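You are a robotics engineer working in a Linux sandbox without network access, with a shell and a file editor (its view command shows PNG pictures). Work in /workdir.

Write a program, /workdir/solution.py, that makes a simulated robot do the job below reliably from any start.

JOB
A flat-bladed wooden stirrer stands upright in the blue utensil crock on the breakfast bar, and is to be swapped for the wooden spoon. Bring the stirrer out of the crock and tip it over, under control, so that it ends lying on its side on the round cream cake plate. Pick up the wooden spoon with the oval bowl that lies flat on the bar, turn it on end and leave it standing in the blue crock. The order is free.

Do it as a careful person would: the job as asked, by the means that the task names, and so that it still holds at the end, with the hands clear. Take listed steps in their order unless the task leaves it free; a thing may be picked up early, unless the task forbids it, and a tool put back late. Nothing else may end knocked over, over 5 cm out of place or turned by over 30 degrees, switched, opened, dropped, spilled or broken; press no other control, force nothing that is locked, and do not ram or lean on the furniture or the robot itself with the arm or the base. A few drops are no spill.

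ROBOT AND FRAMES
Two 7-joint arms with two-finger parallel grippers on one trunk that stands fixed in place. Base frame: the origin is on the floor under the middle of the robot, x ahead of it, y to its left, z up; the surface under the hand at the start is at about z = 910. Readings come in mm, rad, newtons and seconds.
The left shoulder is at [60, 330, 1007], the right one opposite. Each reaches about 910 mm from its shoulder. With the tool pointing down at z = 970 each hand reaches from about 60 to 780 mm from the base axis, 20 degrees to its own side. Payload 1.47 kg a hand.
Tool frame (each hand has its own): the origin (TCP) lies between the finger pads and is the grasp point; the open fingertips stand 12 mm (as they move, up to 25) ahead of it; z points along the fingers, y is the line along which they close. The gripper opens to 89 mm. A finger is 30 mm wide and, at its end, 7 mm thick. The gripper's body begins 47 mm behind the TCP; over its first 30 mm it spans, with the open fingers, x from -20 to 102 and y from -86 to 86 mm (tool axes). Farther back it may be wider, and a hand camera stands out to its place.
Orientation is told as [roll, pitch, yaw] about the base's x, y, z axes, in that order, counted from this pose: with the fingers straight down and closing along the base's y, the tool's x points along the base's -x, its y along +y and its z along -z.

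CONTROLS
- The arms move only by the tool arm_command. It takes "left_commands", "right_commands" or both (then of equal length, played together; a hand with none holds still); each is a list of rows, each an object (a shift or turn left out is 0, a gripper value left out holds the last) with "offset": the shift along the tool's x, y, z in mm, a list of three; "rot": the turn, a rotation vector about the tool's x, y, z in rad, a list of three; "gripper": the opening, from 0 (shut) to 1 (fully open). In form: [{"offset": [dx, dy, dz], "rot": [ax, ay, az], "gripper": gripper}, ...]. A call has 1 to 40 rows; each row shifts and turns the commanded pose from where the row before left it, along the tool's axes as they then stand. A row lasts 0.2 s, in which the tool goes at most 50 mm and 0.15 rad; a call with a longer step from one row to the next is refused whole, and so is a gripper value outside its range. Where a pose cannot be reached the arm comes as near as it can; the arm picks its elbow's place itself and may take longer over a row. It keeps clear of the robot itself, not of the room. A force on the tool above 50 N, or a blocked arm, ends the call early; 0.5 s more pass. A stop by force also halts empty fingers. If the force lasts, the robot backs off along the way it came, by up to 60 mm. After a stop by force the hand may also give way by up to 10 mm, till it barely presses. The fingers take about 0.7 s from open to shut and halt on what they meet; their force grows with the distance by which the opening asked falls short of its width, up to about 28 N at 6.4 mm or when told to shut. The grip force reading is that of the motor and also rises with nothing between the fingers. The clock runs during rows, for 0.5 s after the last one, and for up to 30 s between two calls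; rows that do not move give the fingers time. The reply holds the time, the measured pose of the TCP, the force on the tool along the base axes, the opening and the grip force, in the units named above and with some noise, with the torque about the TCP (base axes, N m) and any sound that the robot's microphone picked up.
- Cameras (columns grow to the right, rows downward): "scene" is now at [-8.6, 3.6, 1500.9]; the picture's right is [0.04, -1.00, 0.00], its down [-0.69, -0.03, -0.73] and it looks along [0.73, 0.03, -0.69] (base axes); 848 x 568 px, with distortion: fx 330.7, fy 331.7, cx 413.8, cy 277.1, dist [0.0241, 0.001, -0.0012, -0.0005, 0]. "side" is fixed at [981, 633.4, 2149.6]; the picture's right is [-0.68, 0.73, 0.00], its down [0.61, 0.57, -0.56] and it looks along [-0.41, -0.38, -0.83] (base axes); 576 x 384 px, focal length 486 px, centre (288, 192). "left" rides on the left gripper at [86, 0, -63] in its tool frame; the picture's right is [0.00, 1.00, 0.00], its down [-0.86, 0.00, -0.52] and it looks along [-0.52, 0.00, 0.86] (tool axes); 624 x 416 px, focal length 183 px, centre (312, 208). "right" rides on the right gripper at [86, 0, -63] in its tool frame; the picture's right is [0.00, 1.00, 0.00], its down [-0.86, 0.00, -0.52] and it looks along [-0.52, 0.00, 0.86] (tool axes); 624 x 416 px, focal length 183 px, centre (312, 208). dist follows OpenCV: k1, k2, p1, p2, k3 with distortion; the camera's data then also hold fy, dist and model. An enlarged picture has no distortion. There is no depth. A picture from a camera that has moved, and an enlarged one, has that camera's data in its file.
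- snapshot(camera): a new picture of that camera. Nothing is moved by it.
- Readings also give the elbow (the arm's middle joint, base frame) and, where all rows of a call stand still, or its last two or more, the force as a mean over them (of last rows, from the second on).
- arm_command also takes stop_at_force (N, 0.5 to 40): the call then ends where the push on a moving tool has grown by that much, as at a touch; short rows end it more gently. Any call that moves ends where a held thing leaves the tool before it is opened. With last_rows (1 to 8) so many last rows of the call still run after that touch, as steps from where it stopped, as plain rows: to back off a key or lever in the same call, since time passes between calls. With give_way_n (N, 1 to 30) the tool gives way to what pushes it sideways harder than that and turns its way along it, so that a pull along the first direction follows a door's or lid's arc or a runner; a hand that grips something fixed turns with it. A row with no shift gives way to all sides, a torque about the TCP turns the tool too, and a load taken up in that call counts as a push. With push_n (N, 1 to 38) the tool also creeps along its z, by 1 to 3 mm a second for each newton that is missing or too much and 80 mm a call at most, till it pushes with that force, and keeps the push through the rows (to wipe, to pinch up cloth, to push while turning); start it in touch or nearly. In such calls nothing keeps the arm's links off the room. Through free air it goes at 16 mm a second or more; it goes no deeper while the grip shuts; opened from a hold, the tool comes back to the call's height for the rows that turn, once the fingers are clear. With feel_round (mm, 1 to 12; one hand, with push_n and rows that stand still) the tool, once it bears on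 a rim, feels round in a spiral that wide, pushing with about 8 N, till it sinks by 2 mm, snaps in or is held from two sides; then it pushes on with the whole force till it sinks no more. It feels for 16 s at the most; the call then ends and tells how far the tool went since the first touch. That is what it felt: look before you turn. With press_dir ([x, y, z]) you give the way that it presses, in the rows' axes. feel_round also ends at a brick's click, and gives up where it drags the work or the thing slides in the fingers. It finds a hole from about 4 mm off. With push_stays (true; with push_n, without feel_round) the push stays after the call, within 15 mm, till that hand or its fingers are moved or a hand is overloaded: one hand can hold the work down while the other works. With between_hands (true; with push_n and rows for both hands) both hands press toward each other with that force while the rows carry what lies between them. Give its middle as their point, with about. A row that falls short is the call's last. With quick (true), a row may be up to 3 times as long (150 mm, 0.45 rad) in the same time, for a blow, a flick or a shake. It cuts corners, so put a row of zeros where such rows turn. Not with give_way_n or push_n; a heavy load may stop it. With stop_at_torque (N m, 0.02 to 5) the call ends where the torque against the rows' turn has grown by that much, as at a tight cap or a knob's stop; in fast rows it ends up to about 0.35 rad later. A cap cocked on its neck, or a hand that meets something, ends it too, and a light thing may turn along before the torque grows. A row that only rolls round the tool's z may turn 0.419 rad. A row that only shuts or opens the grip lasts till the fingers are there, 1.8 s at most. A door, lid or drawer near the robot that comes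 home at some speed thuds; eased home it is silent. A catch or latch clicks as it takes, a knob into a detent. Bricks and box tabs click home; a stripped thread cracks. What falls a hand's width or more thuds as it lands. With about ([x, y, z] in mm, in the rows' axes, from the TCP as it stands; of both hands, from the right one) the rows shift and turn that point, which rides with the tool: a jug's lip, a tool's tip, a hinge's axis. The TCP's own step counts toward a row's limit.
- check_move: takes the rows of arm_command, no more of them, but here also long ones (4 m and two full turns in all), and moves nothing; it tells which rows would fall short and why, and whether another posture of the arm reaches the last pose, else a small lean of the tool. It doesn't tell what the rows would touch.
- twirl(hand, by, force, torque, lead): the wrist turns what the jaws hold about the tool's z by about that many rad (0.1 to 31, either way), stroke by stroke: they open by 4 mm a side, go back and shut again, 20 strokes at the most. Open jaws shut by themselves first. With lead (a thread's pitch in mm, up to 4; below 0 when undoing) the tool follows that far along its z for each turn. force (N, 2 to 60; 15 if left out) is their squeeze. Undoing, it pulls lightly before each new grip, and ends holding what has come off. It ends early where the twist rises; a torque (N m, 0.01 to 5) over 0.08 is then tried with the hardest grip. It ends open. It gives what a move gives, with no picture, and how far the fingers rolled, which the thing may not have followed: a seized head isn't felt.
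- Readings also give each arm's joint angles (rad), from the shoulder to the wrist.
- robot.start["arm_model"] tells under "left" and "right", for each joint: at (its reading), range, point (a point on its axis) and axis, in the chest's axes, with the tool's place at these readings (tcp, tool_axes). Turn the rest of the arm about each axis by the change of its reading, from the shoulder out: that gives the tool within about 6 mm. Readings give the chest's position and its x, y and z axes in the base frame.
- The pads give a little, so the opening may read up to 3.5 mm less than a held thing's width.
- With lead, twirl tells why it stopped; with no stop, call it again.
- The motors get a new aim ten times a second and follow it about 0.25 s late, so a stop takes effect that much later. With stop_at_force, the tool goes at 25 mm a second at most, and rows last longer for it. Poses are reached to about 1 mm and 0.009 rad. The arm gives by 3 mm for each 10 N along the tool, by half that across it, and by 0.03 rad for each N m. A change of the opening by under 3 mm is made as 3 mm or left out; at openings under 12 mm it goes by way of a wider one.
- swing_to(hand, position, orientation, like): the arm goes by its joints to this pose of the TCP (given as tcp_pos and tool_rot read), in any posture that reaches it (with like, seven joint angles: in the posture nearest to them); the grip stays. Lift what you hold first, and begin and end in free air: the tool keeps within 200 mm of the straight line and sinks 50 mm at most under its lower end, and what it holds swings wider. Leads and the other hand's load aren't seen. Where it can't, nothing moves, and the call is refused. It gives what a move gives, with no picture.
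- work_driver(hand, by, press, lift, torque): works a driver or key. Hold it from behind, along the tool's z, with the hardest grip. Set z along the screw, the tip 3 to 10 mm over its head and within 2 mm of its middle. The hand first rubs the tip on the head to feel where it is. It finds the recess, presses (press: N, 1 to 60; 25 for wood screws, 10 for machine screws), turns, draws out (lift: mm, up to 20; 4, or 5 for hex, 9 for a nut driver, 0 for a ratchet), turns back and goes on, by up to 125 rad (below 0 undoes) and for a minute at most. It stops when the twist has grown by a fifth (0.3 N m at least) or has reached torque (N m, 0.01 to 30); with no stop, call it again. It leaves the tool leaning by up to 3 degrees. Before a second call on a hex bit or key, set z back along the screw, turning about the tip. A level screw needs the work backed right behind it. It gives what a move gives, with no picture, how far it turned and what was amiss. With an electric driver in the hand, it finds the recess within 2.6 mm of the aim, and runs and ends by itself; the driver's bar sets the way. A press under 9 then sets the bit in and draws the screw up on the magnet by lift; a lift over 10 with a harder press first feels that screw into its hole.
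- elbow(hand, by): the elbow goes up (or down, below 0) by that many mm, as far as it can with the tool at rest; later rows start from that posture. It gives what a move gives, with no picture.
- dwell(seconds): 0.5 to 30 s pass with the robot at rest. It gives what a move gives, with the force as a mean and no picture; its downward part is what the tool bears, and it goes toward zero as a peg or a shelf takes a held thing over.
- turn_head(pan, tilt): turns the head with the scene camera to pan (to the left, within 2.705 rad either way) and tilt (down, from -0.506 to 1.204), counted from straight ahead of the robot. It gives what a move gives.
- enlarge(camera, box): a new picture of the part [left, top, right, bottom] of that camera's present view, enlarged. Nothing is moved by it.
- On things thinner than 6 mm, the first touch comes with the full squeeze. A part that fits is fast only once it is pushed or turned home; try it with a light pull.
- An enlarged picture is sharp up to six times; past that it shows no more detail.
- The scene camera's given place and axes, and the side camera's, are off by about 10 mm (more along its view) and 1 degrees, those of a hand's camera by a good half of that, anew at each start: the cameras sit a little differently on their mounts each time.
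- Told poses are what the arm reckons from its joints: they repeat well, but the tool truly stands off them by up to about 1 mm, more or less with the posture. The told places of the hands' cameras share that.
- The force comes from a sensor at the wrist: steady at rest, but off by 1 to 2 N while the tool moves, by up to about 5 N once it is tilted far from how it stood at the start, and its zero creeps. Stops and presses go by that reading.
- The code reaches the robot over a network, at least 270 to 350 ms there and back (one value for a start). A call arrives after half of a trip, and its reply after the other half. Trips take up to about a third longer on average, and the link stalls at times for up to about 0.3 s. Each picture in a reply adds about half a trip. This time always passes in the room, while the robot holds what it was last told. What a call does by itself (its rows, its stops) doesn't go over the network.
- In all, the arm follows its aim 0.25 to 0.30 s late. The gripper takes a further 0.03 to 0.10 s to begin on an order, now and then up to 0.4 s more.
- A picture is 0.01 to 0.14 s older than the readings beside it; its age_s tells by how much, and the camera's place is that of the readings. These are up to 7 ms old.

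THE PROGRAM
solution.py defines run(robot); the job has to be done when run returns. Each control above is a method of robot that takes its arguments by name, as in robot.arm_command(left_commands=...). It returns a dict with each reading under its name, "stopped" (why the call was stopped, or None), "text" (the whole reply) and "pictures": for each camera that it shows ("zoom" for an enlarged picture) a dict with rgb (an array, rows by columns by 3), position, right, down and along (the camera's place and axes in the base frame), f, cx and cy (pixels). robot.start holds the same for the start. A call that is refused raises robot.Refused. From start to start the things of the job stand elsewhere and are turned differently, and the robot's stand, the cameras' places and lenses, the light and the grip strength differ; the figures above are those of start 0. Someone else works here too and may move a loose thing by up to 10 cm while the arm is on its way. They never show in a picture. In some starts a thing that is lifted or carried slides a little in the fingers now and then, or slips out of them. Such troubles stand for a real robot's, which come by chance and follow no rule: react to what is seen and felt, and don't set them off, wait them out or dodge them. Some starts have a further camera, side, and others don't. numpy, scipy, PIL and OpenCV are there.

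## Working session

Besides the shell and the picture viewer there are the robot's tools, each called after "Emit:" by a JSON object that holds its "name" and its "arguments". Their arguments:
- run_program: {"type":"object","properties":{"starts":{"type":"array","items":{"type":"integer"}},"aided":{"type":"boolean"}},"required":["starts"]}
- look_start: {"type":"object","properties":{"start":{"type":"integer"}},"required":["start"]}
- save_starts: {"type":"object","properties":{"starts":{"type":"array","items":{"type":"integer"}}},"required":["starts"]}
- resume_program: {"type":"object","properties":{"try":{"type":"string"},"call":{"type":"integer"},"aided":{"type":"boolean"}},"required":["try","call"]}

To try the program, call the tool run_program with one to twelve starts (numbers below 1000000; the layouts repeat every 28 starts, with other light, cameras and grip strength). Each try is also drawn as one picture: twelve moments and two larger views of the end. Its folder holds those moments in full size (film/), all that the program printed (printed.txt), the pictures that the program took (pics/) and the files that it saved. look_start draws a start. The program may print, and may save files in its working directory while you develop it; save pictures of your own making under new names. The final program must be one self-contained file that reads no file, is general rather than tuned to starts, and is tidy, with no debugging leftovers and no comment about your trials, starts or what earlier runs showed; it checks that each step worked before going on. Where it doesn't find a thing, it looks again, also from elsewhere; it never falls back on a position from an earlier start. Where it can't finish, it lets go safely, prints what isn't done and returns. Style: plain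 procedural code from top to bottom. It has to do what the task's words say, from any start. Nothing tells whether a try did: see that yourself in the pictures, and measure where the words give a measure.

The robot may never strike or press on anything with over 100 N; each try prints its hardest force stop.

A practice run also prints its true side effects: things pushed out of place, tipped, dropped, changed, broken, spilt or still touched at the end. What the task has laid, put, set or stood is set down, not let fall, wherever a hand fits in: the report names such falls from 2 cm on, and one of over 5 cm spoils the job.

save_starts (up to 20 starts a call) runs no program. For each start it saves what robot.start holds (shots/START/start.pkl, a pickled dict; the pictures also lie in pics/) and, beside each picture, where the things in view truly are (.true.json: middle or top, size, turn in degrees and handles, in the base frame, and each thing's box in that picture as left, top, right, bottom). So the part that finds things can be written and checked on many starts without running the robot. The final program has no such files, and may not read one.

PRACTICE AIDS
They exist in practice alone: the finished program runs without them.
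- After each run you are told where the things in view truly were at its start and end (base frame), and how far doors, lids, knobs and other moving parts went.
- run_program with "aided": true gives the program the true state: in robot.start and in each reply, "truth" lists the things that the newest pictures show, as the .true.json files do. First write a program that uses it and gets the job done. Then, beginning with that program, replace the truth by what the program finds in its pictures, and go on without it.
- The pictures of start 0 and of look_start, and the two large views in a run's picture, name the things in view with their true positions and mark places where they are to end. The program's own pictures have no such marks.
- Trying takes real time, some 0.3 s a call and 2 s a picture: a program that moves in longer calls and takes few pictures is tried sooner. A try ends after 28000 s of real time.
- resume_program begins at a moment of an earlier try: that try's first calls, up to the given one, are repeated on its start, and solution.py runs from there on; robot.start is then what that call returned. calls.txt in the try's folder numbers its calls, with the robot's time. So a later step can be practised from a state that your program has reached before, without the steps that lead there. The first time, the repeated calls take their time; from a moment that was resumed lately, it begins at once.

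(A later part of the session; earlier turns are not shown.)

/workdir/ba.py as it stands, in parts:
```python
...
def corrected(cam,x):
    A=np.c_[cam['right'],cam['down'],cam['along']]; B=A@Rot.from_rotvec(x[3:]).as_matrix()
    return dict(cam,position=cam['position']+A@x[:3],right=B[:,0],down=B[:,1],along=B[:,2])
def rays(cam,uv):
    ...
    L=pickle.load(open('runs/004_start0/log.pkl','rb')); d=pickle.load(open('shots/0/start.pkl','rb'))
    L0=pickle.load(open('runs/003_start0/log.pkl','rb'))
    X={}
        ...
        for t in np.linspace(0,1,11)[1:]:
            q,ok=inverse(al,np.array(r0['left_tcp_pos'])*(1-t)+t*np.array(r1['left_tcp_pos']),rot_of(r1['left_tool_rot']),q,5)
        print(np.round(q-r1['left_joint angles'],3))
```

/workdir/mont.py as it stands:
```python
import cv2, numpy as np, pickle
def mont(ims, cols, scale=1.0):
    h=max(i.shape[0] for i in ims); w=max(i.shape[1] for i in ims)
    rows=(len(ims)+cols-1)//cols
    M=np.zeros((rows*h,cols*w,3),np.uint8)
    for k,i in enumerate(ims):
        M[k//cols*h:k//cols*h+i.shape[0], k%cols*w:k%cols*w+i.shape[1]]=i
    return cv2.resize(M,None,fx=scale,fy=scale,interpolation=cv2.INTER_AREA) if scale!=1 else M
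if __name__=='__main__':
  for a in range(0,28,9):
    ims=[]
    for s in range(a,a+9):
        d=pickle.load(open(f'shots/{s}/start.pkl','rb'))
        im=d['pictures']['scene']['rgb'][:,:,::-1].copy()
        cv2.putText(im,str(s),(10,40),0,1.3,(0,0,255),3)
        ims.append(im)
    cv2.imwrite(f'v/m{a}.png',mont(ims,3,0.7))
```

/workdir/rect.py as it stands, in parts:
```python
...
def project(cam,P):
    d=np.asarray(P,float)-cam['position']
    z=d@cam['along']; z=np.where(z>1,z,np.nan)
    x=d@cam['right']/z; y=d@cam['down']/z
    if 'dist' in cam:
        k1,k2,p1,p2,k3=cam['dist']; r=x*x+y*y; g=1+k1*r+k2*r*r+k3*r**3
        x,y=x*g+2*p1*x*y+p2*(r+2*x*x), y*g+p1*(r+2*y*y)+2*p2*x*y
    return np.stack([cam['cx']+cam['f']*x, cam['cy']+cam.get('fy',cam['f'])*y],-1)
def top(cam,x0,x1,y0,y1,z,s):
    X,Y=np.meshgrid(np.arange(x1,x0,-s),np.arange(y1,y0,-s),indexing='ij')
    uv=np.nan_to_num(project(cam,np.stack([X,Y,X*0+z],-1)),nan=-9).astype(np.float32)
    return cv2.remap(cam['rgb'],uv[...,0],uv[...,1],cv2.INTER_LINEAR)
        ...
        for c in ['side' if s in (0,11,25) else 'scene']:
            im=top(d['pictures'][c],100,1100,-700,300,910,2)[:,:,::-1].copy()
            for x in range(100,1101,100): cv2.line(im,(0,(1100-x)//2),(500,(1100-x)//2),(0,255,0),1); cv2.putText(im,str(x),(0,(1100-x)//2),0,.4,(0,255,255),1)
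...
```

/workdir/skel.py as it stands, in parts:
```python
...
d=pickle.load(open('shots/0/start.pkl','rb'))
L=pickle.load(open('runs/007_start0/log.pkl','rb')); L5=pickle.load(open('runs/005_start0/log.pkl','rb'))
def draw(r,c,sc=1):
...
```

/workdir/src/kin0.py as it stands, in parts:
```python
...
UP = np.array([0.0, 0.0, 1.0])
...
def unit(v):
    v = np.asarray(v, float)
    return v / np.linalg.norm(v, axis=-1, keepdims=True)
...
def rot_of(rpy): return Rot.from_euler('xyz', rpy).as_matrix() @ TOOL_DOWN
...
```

View /workdir/v/a.png

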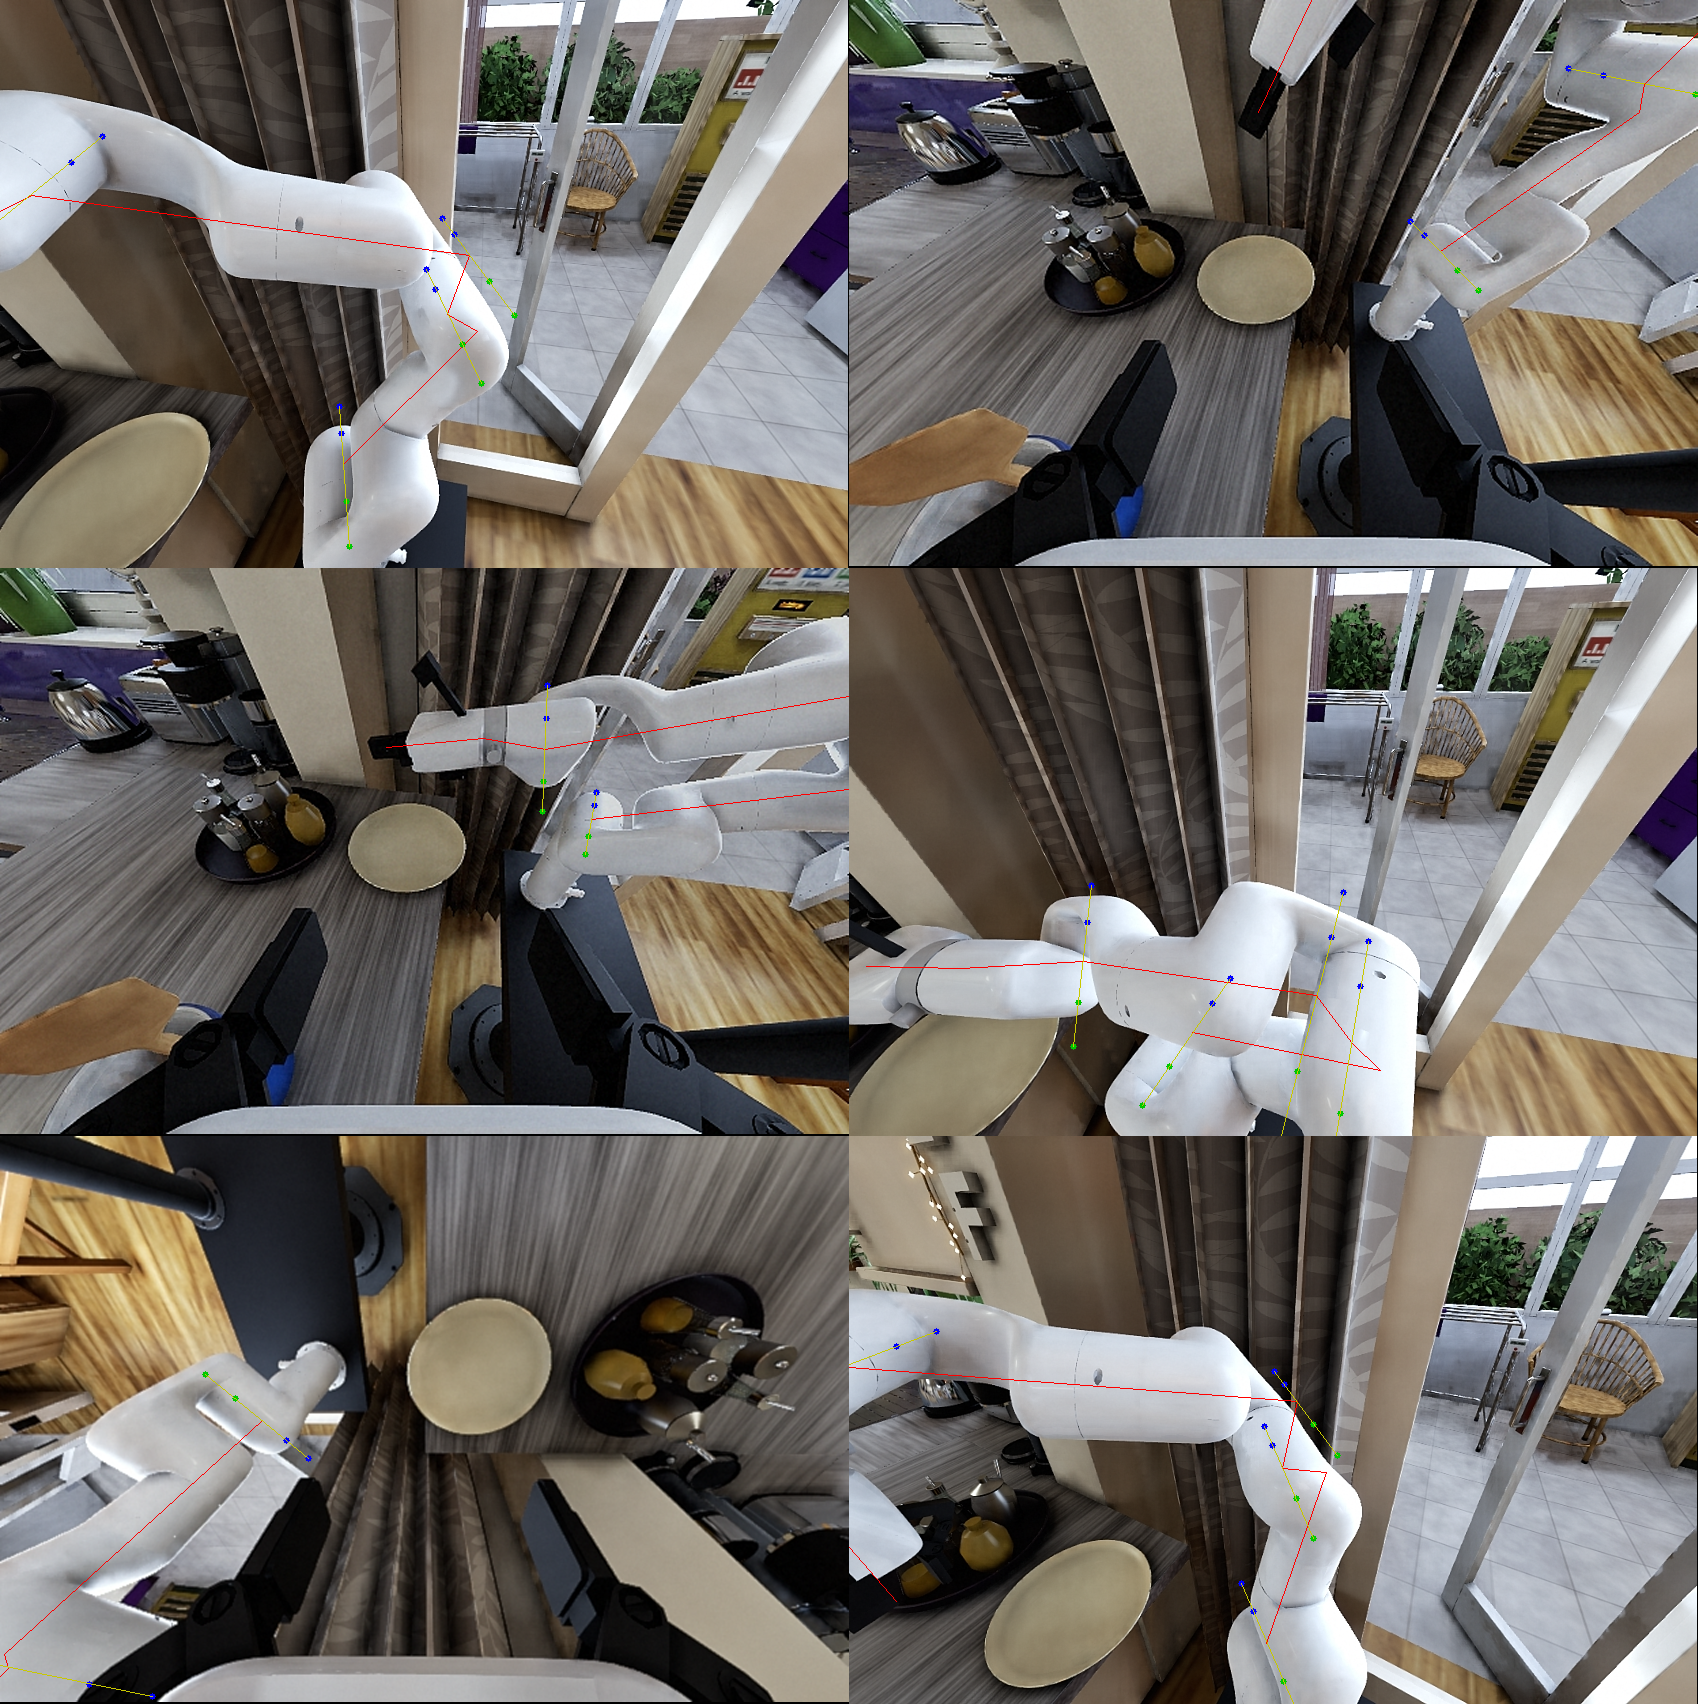

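```bash
cd /workdir; cat > common.py <<'E'
import pickle, json, glob, numpy as np
def load(s):
    d=pickle.load(open(f'shots/{s}/start.pkl','rb')); th={}
    for f in glob.glob(f'shots/{s}/pics/*.true.json'):
        for t in json.load(open(f))['things']: th[t['name']]=t
    return d,truth(th.values())
def hd(a): return np.array([np.cos(np.radians(a)),np.sin(np.radians(a)),0])
def truth(things):
    th={t['name']:t for t in things}; T={}
    for k,n in (('stirrer','wooden spatula'),('spoon','wooden spoon')):
        if n in th and 'centre' in th[n]:
            t=th[n]; c=np.array(t['centre']); a=c-t['handles'][0]; T[k]=dict(c=c,a=a/np.linalg.norm(a),yaw=t['yaw'],tilt=t['tilt'],z=t['foot_top_z'])
    if 'cake plate' in th: T['plate']=np.array(th['cake plate'].get('centre',th['cake plate'].get('top')))[:2]
    if 'utensil crock' in th: T['crock']=np.array(th['utensil crock']['centre'])[:2]
    elif 'pot of utensils' in th: T['crock']=np.array(th['pot of utensils']['top'])[:2]
    elif 'stirrer' in T: T['crock']=(T['stirrer']['c']-47.5*hd(T['stirrer']['yaw']-5))[:2]
    if 'honey pot' in th: T['shift']=np.array(th['honey pot']['centre'])[:2]-[647,-264]
    return T
E
python3 - <<'E'
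from common import *
from rect import *
import cv2
np.set_printoptions(precision=2,suppress=True,linewidth=200)
ims=[]
for s in range(40):
    d,T=load(s)
    c=d['pictures']['right']
    im=top(c,200,1000,-700,100,910,3)[:,:,::-1].copy(); cv2.putText(im,f"{s} {T.get('shift','')}",(5,20),0,.6,(0,0,255),2); ims.append(im)
cv2.imwrite('v/a.png',mont(ims[:28],7))
for s in range(0,40,2):
    d,T=load(s); c=d['pictures']['scene']; out=[]
    for P in [np.r_[T['plate'],915],T['spoon']['c']+T['spoon']['a']*110,np.r_[T['crock']-[60,0],980],[450,-150,910]]:
        u,v=np.round(project(c,P)).astype(int); rgb=np.median(c['rgb'][v-2:v+3,u-2:u+3].reshape(-1,3),0)
        out.append(f"{rgb.astype(int)} {np.log(rgb[0]/rgb[1]):.2f} {np.log(rgb[1]/rgb[2]):.2f}")
    print(s,' | '.join(out))
E
```

```text
0 [160 150 122] 0.06 0.21 | [148 110  73] 0.30 0.41 | [ 11  48 137] -1.47 -1.05 | [71 67 64] 0.06 0.05
2 [166 152 123] 0.09 0.21 | [176 134  90] 0.27 0.40 | [ 50  73 147] -0.38 -0.70 | [89 82 81] 0.08 0.01
4 [173 158 130] 0.09 0.20 | [166 124  86] 0.29 0.37 | [ 7 28 89] -1.39 -1.16 | [87 79 76] 0.10 0.04
6 [166 135  98] 0.21 0.32 | [179 128  84] 0.34 0.42 | [ 6 24 71] -1.39 -1.08 | [75 62 56] 0.19 0.10
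8 [189 168 129] 0.12 0.26 | [200 154 106] 0.26 0.37 | [ 5 20 63] -1.39 -1.15 | [120 103  90] 0.15 0.13
10 [150 129  92] 0.15 0.34 | [141  99  60] 0.35 0.50 | [ 6 29 85] -1.58 -1.08 | [77 69 62] 0.11 0.11
12 [247 217 171] 0.13 0.24 | [251 191 125] 0.27 0.42 | [13 38 94] -1.07 -0.91 | [220 183 133] 0.18 0.32
14 [174 162 132] 0.07 0.20 | [156 118  78] 0.28 0.41 | [ 5 25 74] -1.61 -1.09 | [97 91 87] 0.06 0.04
16 [159 140 112] 0.13 0.22 | [190 146 101] 0.26 0.37 | [  9  39 118] -1.47 -1.11 | [90 82 80] 0.09 0.02
18 [210 197 162] 0.06 0.20 | [217 178 127] 0.20 0.34 | [ 8 32 95] -1.39 -1.09 | [144 135 132] 0.06 0.02
20 [167 144 112] 0.15 0.25 | [179 136  91] 0.27 0.40 | [ 18  52 139] -1.06 -0.98 | [108  96  92] 0.12 0.04
22 [166 145 110] 0.14 0.28 | [186 162 123] 0.14 0.28 | [ 5 22 65] -1.48 -1.08 | [82 71 63] 0.14 0.12
24 [200 174 136] 0.14 0.25 | [33 24 22] 0.32 0.09 | [ 6 26 84] -1.47 -1.17 | [140 125 122] 0.11 0.02
26 [192 180 154] 0.06 0.16 | [185 144  99] 0.25 0.37 | [ 3 16 64] -1.67 -1.39 | [61 55 56] 0.10 -0.02
28 [187 175 138] 0.07 0.24 | [196 163 109] 0.18 0.40 | [ 8 33 88] -1.42 -0.98 | [96 89 81] 0.08 0.09
30 [176 155 124] 0.13 0.22 | [177 129  84] 0.32 0.43 | [58 58 84] 0.00 -0.37 | [100  90  84] 0.11 0.07
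32 [192 162 119] 0.17 0.31 | [193 137  87] 0.34 0.45 | [ 16  54 147] -1.22 -1.00 | [91 78 71] 0.15 0.09
34 [202 189 162] 0.07 0.15 | [106  95  89] 0.11 0.07 | [ 10  37 110] -1.31 -1.09 | [105  99  99] 0.06 0.00
36 [171 163 131] 0.05 0.22 | [204 179 133] 0.13 0.30 | [ 3 14 55] -1.54 -1.37 | [110 100  89] 0.10 0.12
38 [177 164 132] 0.08 0.22 | [158 117  75] 0.30 0.44 | [ 5 24 72] -1.57 -1.10 | [103  96  91] 0.07 0.05
```

View /workdir/v/a.png

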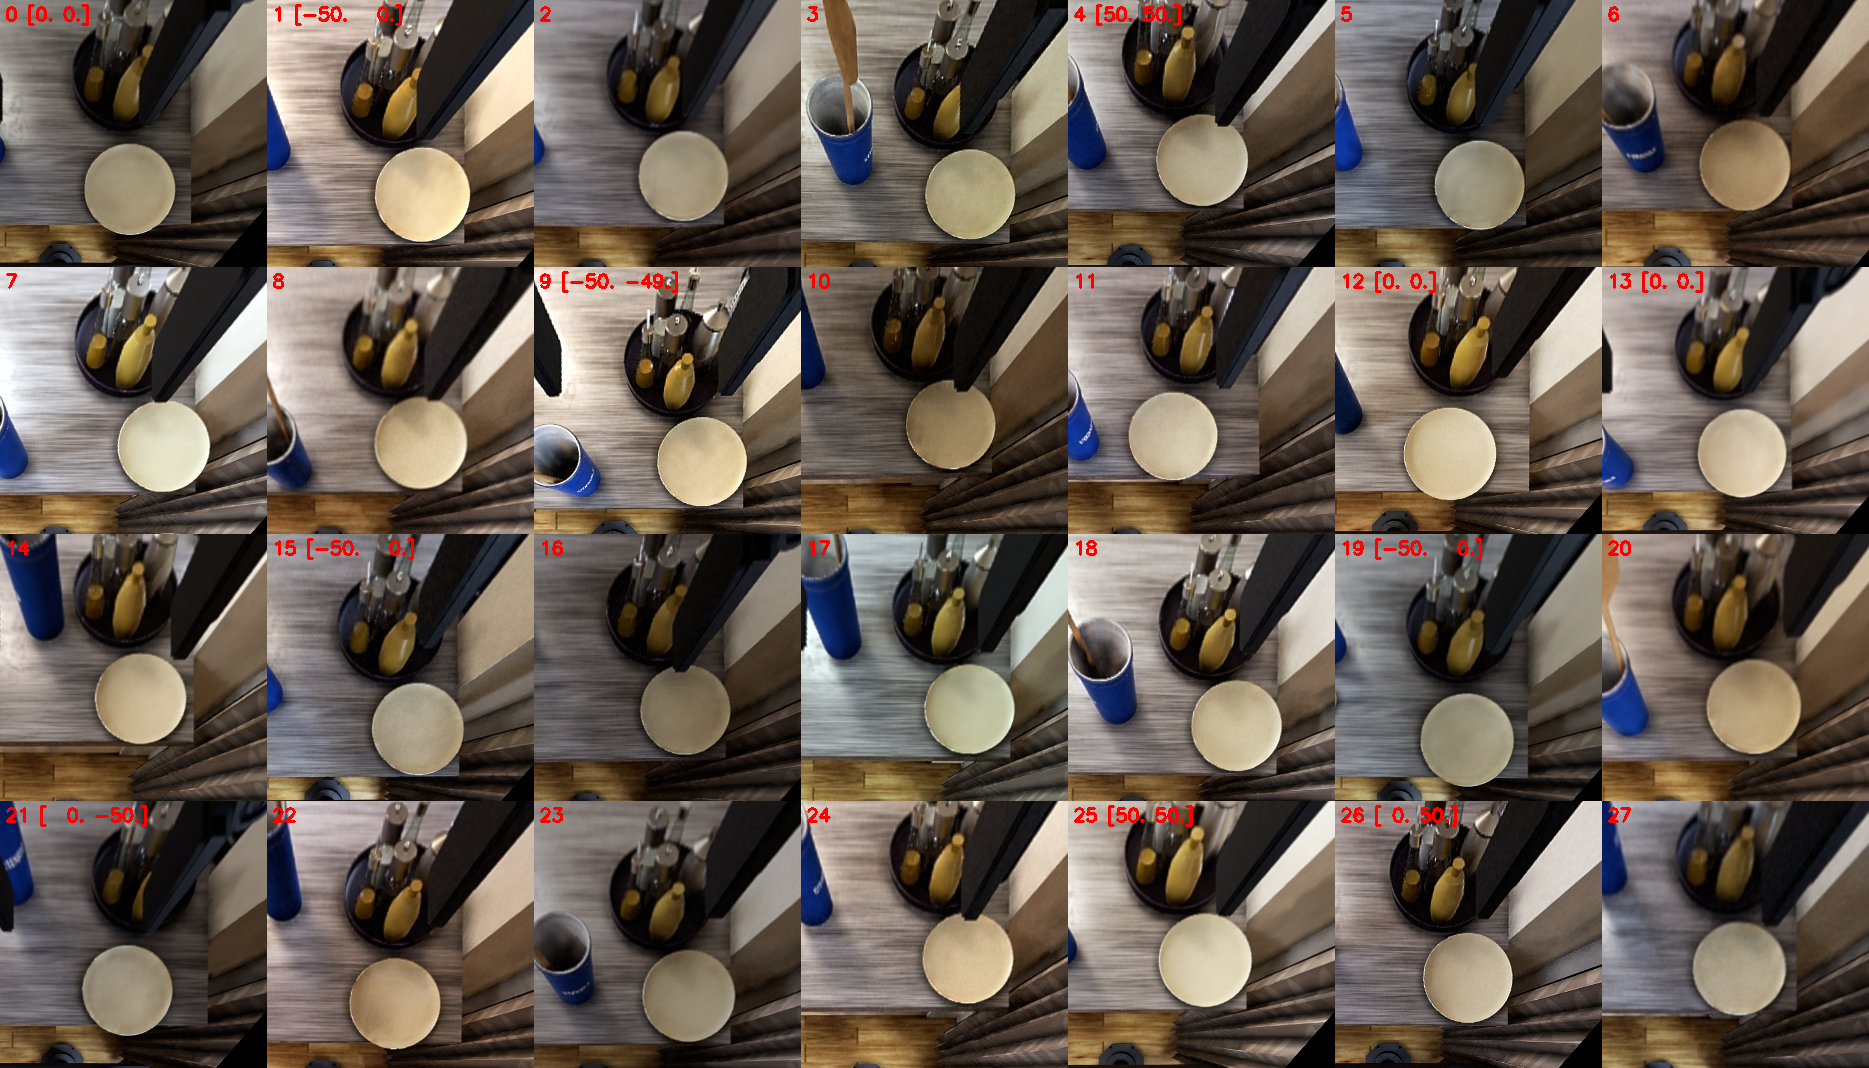

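```bash
cd /workdir; cat > prof.py <<'E'
from ba import *
from common import *
from mont import mont
from scipy.ndimage import map_coordinates
np.set_printoptions(precision=1,suppress=True,linewidth=200)
L=pickle.load(open('runs/004_start0/log.pkl','rb')); X=pickle.load(open('x0.pkl','rb'))
def warm(c):
    r=c['rgb'].astype(np.float32)+8; return np.log(r[...,0]/r[...,2])
def plane(cam,o,a,b,A,B,s=0.5):
    U,V=np.meshgrid(np.arange(*A,s),np.arange(*B,s)); uv=np.nan_to_num(project(cam,o+U[...,None]*a+V[...,None]*b)).astype(np.float32)
    return cv2.remap(cam['rgb'],uv[...,0],uv[...,1],cv2.INTER_LINEAR),cv2.remap(warm(cam),uv[...,0],uv[...,1],cv2.INTER_LINEAR)
def profile(w,A,B,s=0.5,step=10):
    out=[]
    for x in range(A[0],A[1],step):
        col=w[:,int((x-A[0])/s)]>0.38; k=np.flatnonzero(col)
        if len(k): out.append((x,float(k[0]*s+B[0]),float(k[-1]*s+B[0])))
    return out
ims=[]
c=np.array([513,110,1068.]); a=unit(hd(-132)*np.sin(np.radians(7.6))+UP*np.cos(np.radians(7.6))); n=np.cross(UP,hd(-132)); b=np.cross(n,a)
for k,bb in ((14,b),(11,b),(17,n),(5,n)):
    cam=corrected(L[k][1]['pictures']['zoom'],X['right'])
    im,w=plane(cam,c-a*148.5,a,bb,(80,320),(-45,45)); ims.append(im[:,:,::-1]); print(k,profile(w,(80,320),(-45,45),step=8))
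c=np.array([520,379,918.]); a=hd(-162); b=np.cross(UP,a)
for k in (26,28,31):
    cam=L[k][1]['pictures']['left']
    im,w=plane(cam,c-a*149.5,a,b,(-20,320),(-45,45)); ims.append(im[:,:,::-1]); print(k,profile(w,(-20,320),(-45,45),step=8))
# crock
for k in (5,17):
    cam=corrected(L[k][1]['pictures']['zoom'],X['right']); im=cam['rgb'][:,:,::-1].copy()
    t=np.radians(np.arange(0,361,8))
    for r,z,col in ((61.5,1066,(0,0,255)),(55,1070,(0,255,0)),(55,913,(0,255,255)),(59,1050,(255,0,255))):
        for u in project(cam,np.c_[548+r*np.cos(t),142+r*np.sin(t),z+0*t]): cv2.circle(im,tuple(np.round(u).astype(int).tolist()),1,col,-1)
    cv2.imwrite(f'v/c{k}.png',im)
A=mont(ims,1); B=mont([cv2.imread('v/c5.png'),cv2.imread('v/c17.png')],1)
cv2.imwrite('v/a.png',mont([A,B],2))
E
python3 prof.py
```

```text
14 [(88, -45.0, -42.5), (96, -45.0, -31.5), (104, -45.0, -23.5), (112, -45.0, -21.0), (120, -41.0, -7.0), (128, -38.0, -2.5), (136, -32.5, 1.0), (144, -33.5, 4.5), (152, -32.0, 7.5), (160, -27.0, 7.5), (168, -7.0, 7.0), (176, -7.0, 4.5), (184, -6.0, 5.0), (192, -5.5, 5.0), (200, -5.5, 5.0), (208, -5.5, 5.0), (216, -5.0, 5.0), (224, -6.5, 5.5), (232, -12.5, 12.0), (240, -20.5, 20.0), (248, -26.5, 26.5), (256, -28.5, 29.0), (264, -28.5, 29.0), (272, -28.5, 29.5), (280, -28.5, 29.5), (288, -28.5, 29.0), (296, -45.0, 22.0), (304, -35.5, -17.0), (312, -1.5, -1.0)]
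11 [(104, -13.5, -13.5), (112, -45.0, -9.5), (120, -42.0, -6.0), (128, -39.0, -2.5), (136, -38.5, 1.0), (144, -37.0, 4.0), (152, -23.0, 7.0), (160, -20.5, 10.0), (168, -17.0, 9.5), (176, -10.5, 15.0), (184, -10.0, 17.0), (192, -9.5, 19.5), (200, -9.0, 18.0), (208, -7.5, 16.5), (216, -7.0, 7.0), (224, -8.0, 7.5), (232, -12.5, 12.5), (240, -20.5, 19.5), (248, -27.0, 26.0), (256, -29.0, 29.0), (264, -29.5, 29.5), (272, -29.0, 29.5), (280, -29.0, 29.5), (288, -29.0, 29.5), (296, -19.0, 25.5)]
17 [(144, -6.5, 22.5), (152, -7.0, 34.0), (160, -7.5, 33.5), (168, -7.5, 16.0), (176, -7.0, 6.5), (184, -6.5, 6.0), (192, -6.0, 6.0), (200, -5.5, 5.5), (208, -5.0, 5.5), (216, -4.0, 4.0), (224, -2.5, 3.0), (232, -44.5, 3.0), (240, -1.5, 3.5), (248, -1.5, 3.5), (256, -2.0, 3.5), (264, -2.0, 3.5), (272, -2.0, 3.5), (280, -2.0, 3.0), (288, -2.0, 2.5), (296, -2.0, 44.5), (304, -2.0, 44.5), (312, -13.0, 18.0)]
5 [(136, -4.5, 8.5), (144, -6.5, 26.5), (152, -8.0, 33.0), (160, -6.5, 36.5), (168, -6.5, 36.0), (176, -7.5, 25.0), (184, -7.0, 25.5), (192, -7.0, 33.0), (200, -7.0, 31.5), (208, -7.0, 17.5), (216, -6.5, 6.0), (224, -5.0, 5.0), (232, -3.0, 4.5), (240, -2.5, 4.5), (248, -1.5, 3.5), (256, -1.5, 3.5), (264, -1.5, 3.0), (272, -2.0, 3.0), (280, -2.0, 2.5), (288, -45.0, 2.0), (296, -42.0, 1.5), (304, -2.0, 0.5), (312, -2.0, -0.5)]
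26 [(4, -6.0, 4.5), (12, -6.5, 5.0), (20, -6.5, 4.5), (28, -6.5, 5.0), (36, -6.5, 5.0), (44, -6.5, 5.0), (52, -6.0, 5.0), (60, -6.5, 5.0), (68, -6.0, 4.5), (76, -6.0, 5.0), (84, -6.0, 4.5), (92, -6.0, 4.5), (100, -6.0, 4.5), (108, -6.0, 5.0), (116, -6.5, 5.0), (124, -6.5, 5.0), (132, -6.5, 4.5), (140, -7.0, 4.5), (148, -7.0, 4.5), (156, -7.0, 4.5), (164, -7.0, 5.0), (172, -7.0, 5.5), (180, -7.0, 5.5), (188, -7.0, 5.5), (196, -7.0, 5.5), (204, -7.0, 5.5), (212, -7.5, 6.5), (220, -13.0, 12.5), (228, -19.0, 18.0), (236, -22.5, 20.0), (244, -24.5, 23.5), (252, -26.0, 24.0), (260, -25.5, 24.0), (268, -24.5, 24.0), (276, -23.0, 22.0), (284, -21.0, 20.0), (292, -16.5, 15.0), (300, -6.0, 4.0)]
28 [(-4, -5.0, 3.5), (4, -6.0, 4.0), (12, -6.5, 4.5), (20, -6.5, 5.0), (28, -6.5, 4.5), (36, -6.5, 4.5), (44, -6.5, 4.5), (52, -6.0, 4.5), (60, -6.0, 4.5), (68, -6.5, 4.5), (76, -6.5, 4.5), (84, -6.0, 4.5), (92, -6.5, 4.5), (100, -6.0, 4.5), (108, -6.0, 4.5), (116, -6.0, 4.0), (124, -6.0, 4.0), (132, -6.0, 4.0), (140, -6.0, 4.0), (148, -6.0, 4.0), (156, -6.0, 4.5), (164, -6.0, 4.0), (172, -6.0, 33.0), (180, -6.0, 4.0), (188, -6.0, 4.0), (196, -6.0, 4.0), (204, -6.5, 3.5), (212, -7.0, 5.0), (220, -12.0, 12.5), (228, -18.5, 18.0), (236, -23.0, 21.5), (244, -25.0, 23.5), (252, -26.0, 24.0), (260, -26.0, 24.5), (268, -25.0, 24.0), (276, -23.5, 22.5), (284, -21.5, 19.5), (292, -17.0, 15.0), (300, -8.5, 6.0)]
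31 [(-12, -4.5, 2.5), (-4, -5.5, 4.0), (4, -6.5, 4.5), (12, -6.5, 4.5), (20, -6.0, 4.5), (28, -6.0, 5.0), (36, -6.5, 4.5), (44, -6.5, 4.5), (52, -6.5, 4.5), (60, -6.5, 4.5), (68, -6.5, 5.0), (76, -6.5, 4.5), (84, -6.5, 4.5), (92, -6.5, 4.5), (100, -6.5, 4.5), (108, -6.5, 4.5), (116, -6.0, 4.5), (124, -6.0, 41.0), (132, -6.0, 4.5), (140, -6.0, 4.5), (148, -6.5, 34.0), (156, -6.0, 34.0), (164, -6.0, 4.0), (172, -6.0, 29.5), (180, -6.0, 26.5), (188, -6.0, 4.0), (196, -6.0, 4.0), (204, -6.0, 4.0), (212, -6.5, 4.5), (220, -13.0, 13.5), (228, -19.0, 19.5), (236, -23.0, 22.5), (244, -24.0, 24.0), (252, -26.0, 25.0), (260, -26.0, 25.0), (268, -25.0, 24.0), (276, -24.0, 22.5), (284, -21.5, 20.0), (292, -17.5, 15.5), (300, -9.0, 7.0)]
```

View /workdir/v/a.png

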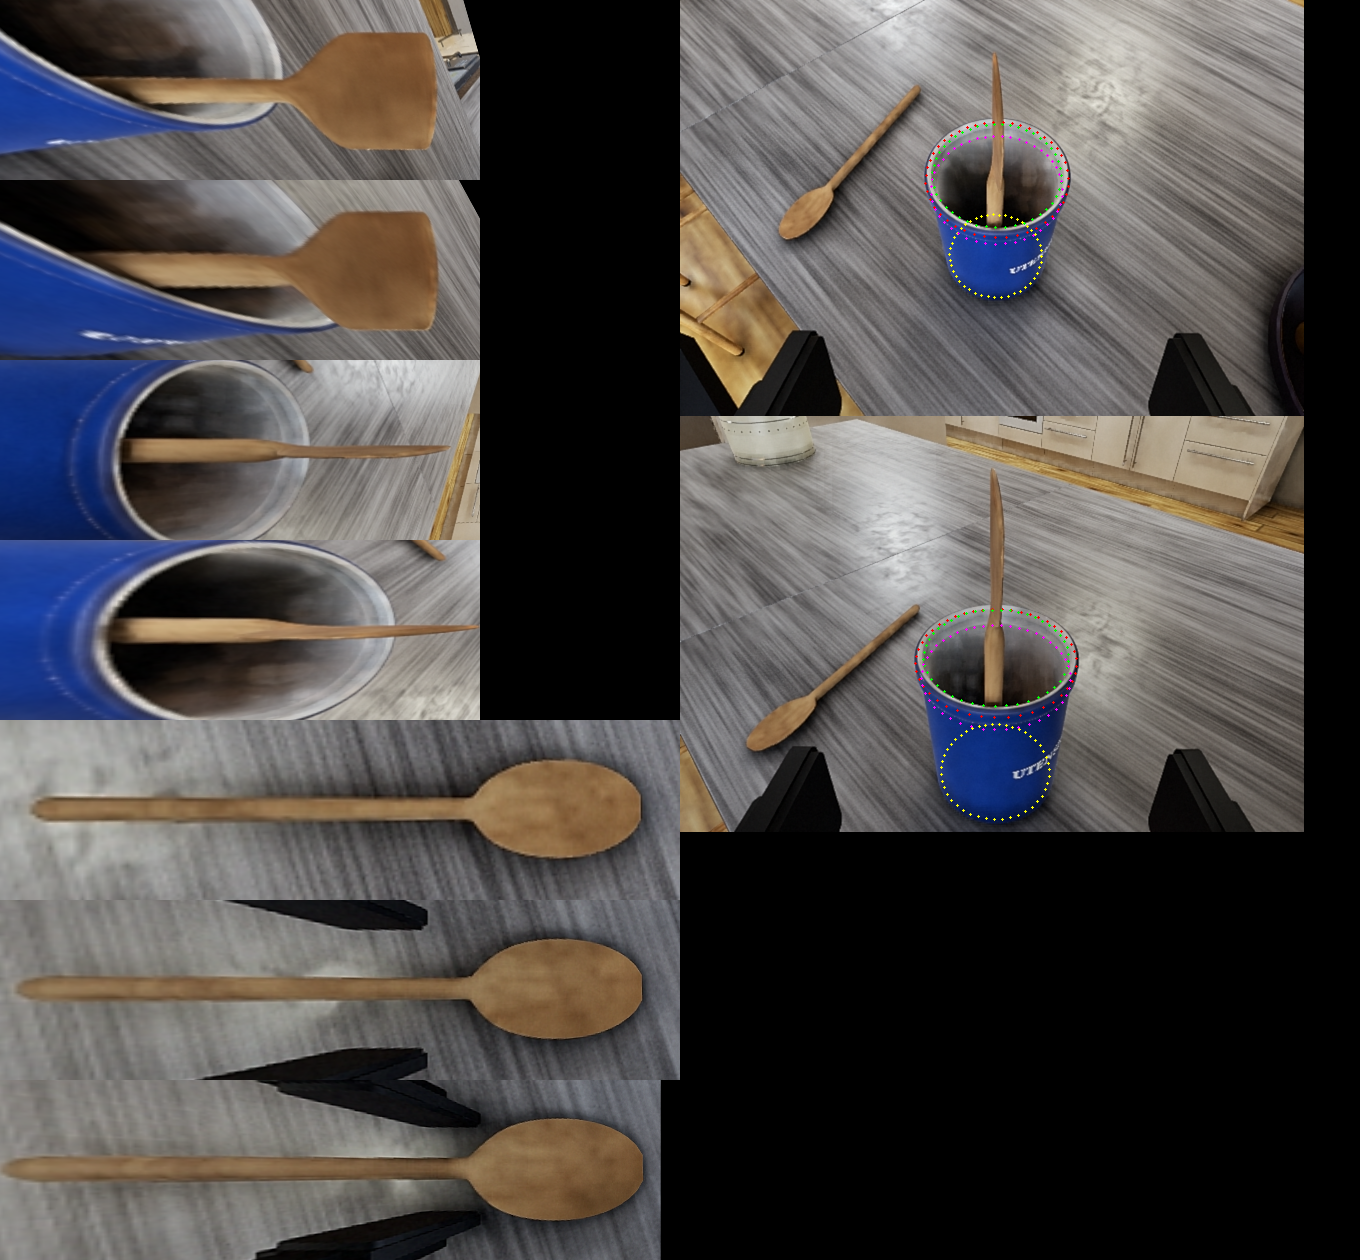

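```bash
cd /workdir; cat > fing.py <<'E'
from ba import *
from common import *
from mont import mont
np.set_printoptions(precision=1,suppress=True,linewidth=200)
L=pickle.load(open('runs/004_start0/log.pkl','rb')); X=pickle.load(open('x0.pkl','rb'))
ims=[]
for k,c,x in ((13,'right',X['right']),(26,'left',np.zeros(6))):
    r=L[k][1]; cam=corrected(r['pictures'][c],x); p=np.array(r[c+'_tcp_pos']); R=rot_of(r[c+'_tool_rot'])
    print((r['pictures'][c]['position']-p)@R, r['pictures'][c]['along']@R)
    sc=5; im=cv2.resize(((cam['rgb'][230:400,140:490,::-1]/255.)**0.5*255).astype(np.uint8),None,fx=sc,fy=sc,interpolation=cv2.INTER_CUBIC)
    for sg in (-1,1):
        for P in ([15,44.4,12],[15,51.4,12],[-15,44.4,12],[-15,44.4,-25],[15,51.4,-5],[15,44.4,-25]):
            u=(project(cam,p+R@(np.array(P)*[1,sg,1]))-[140,230]+0.5)*sc
            cv2.circle(im,tuple(np.round(u).astype(int).tolist()),3,(0,0,255),-1); cv2.putText(im,str(P),tuple(np.round(u).astype(int).tolist()),0,.4,(0,255,255),1)
    ims.append(im)
cv2.imwrite('v/a.png',mont(ims,1,0.9))
E
python3 fing.py
```

```text
[ 86.6   0.1 -62.9] [-0.5 -0.   0.9]
[ 85.9  -0.  -63. ] [-0.5 -0.   0.9]
```

View /workdir/v/a.png

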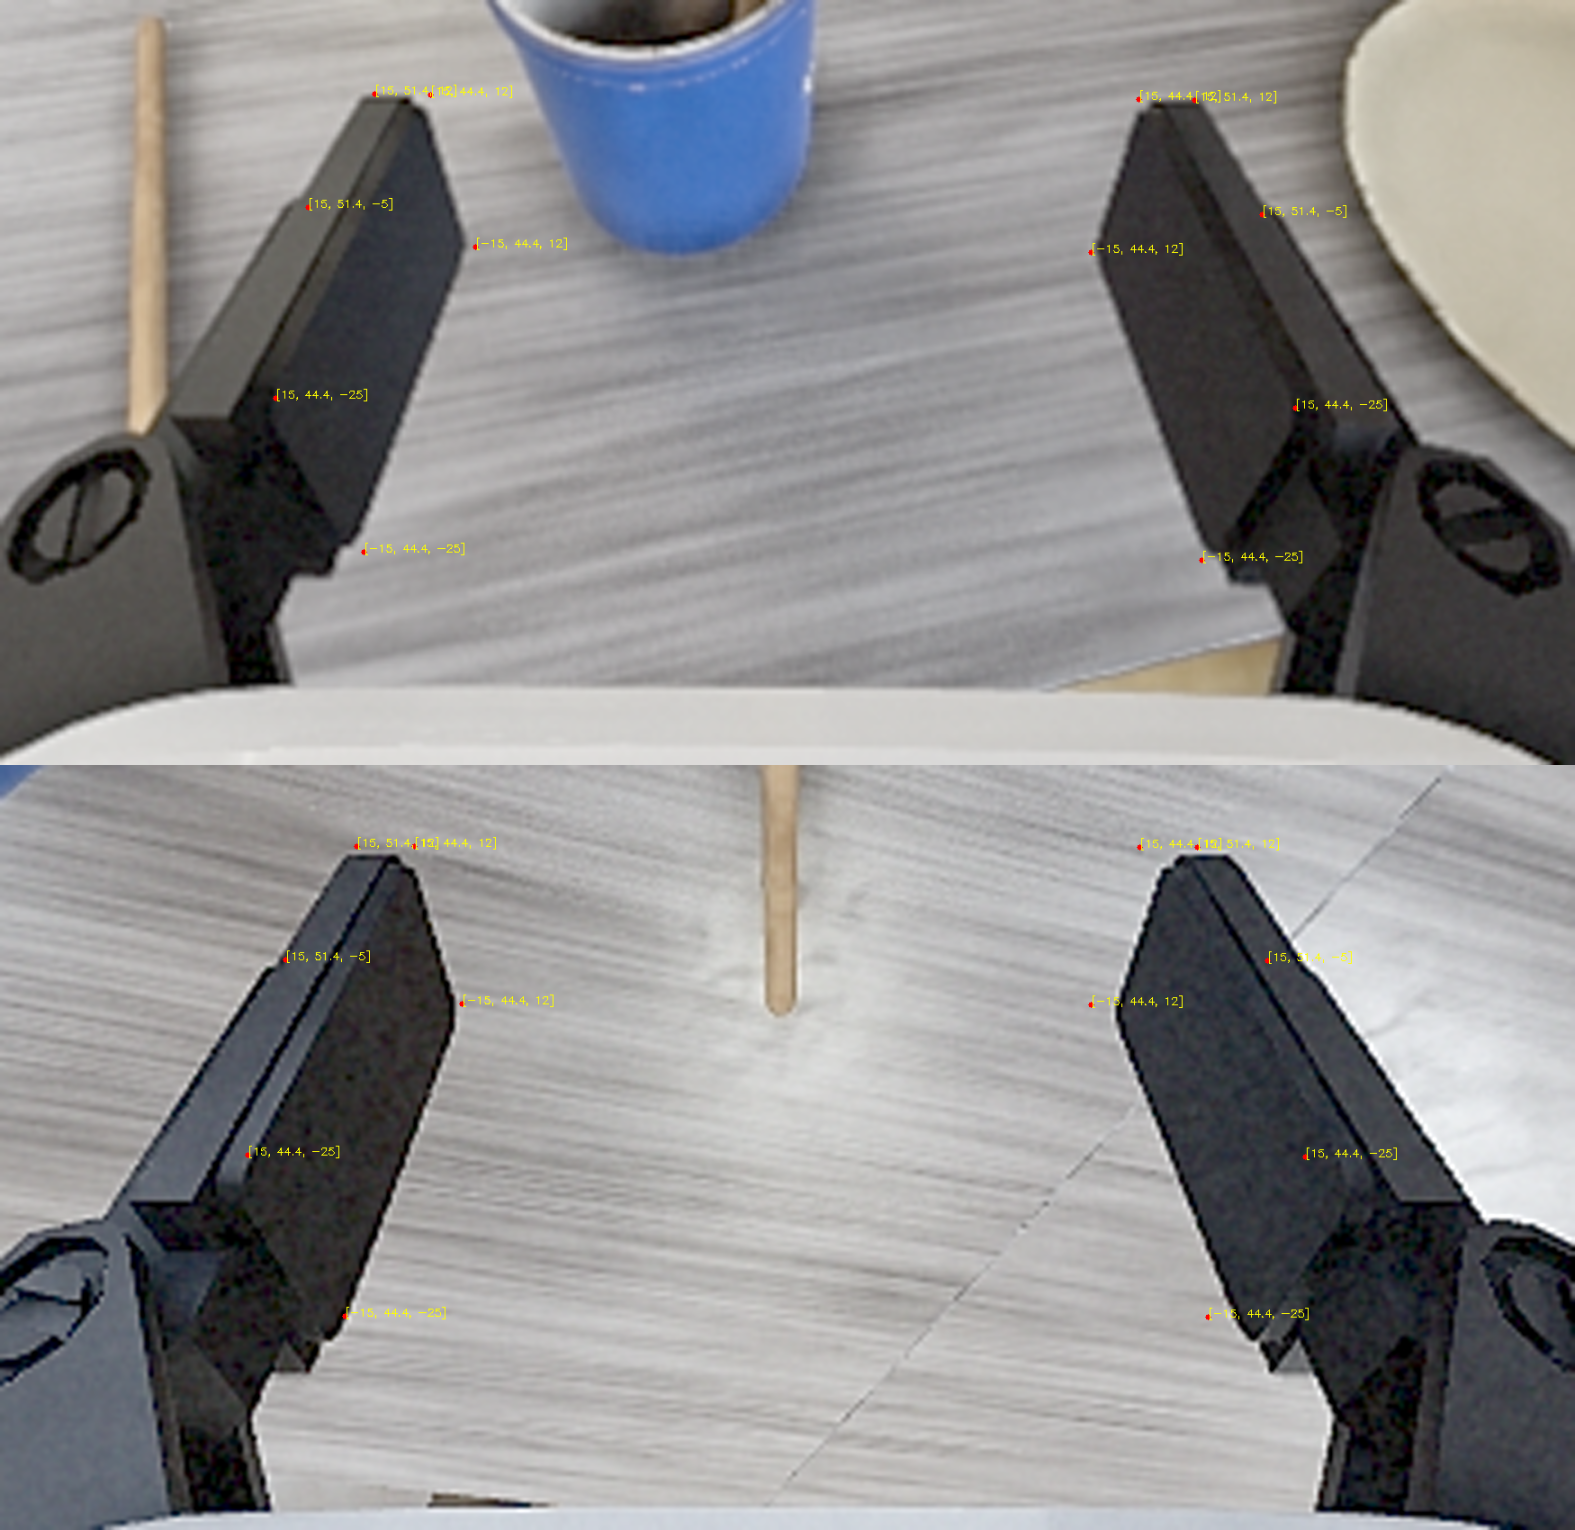

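```bash
cd /workdir; cat > grid.py <<'E'
from ba import *
from common import *
from mont import mont
L=pickle.load(open('runs/004_start0/log.pkl','rb')); L7=pickle.load(open('runs/007_start0/log.pkl','rb')); L3=pickle.load(open('runs/003_start0/log.pkl','rb'))
def grid(r,c,h,box=None,sc=1,rr=None):
    rr=rr or r
    cam=r['pictures'][c]; p=np.array(rr[h+'_tcp_pos']); R=rot_of(rr[h+'_tool_rot'])
    im=cam['rgb'][:,:,::-1]; o=np.zeros(2)
    if box: im=im[box[1]:box[3],box[0]:box[2]]; o=np.array(box[:2])
    im=cv2.resize(im,None,fx=sc,fy=sc,interpolation=cv2.INTER_CUBIC).copy()
    print(np.round((cam['position']-p)@R))
    def P(x,z): return tuple(np.round((project(cam,p+R@[x,0,z])-o+0.5)*sc).astype(int).tolist())
    for x in (-75,-50,-25,0,25,50,75,100): cv2.line(im,P(x,25),P(x,-200),(0,255,0),1); cv2.putText(im,str(x),P(x,25),0,.45,(0,0,255),1)
    for z in (25,0,-25,-50,-75,-100,-125,-150,-200): cv2.line(im,P(-75,z),P(100,z),(0,255,0),1); cv2.putText(im,str(z),P(-85,z),0,.45,(0,0,255),1)
    return im
ims=[grid(L[45][1],'zoom','left')]
k=[i for i,(t,r) in enumerate(L7) if 'left' in r['pictures']]
ims.append(grid(L7[k[1]][1],'left','right',[240,40,420,170],4.6))
ims.append(grid(L3[9][1],'scene','right',[450,70,730,290],2.6,L3[7][1]))
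ims.append(grid(L[42][1],'scene','right',[600,90,820,280],3))
cv2.imwrite('v/a.png',mont(ims,2))
E
python3 grid.py
```

```text
[164. 546. -62.]
[ 179. -359. -158.]
[ 186. -363. -242.]
[-221. -303. -475.]
```

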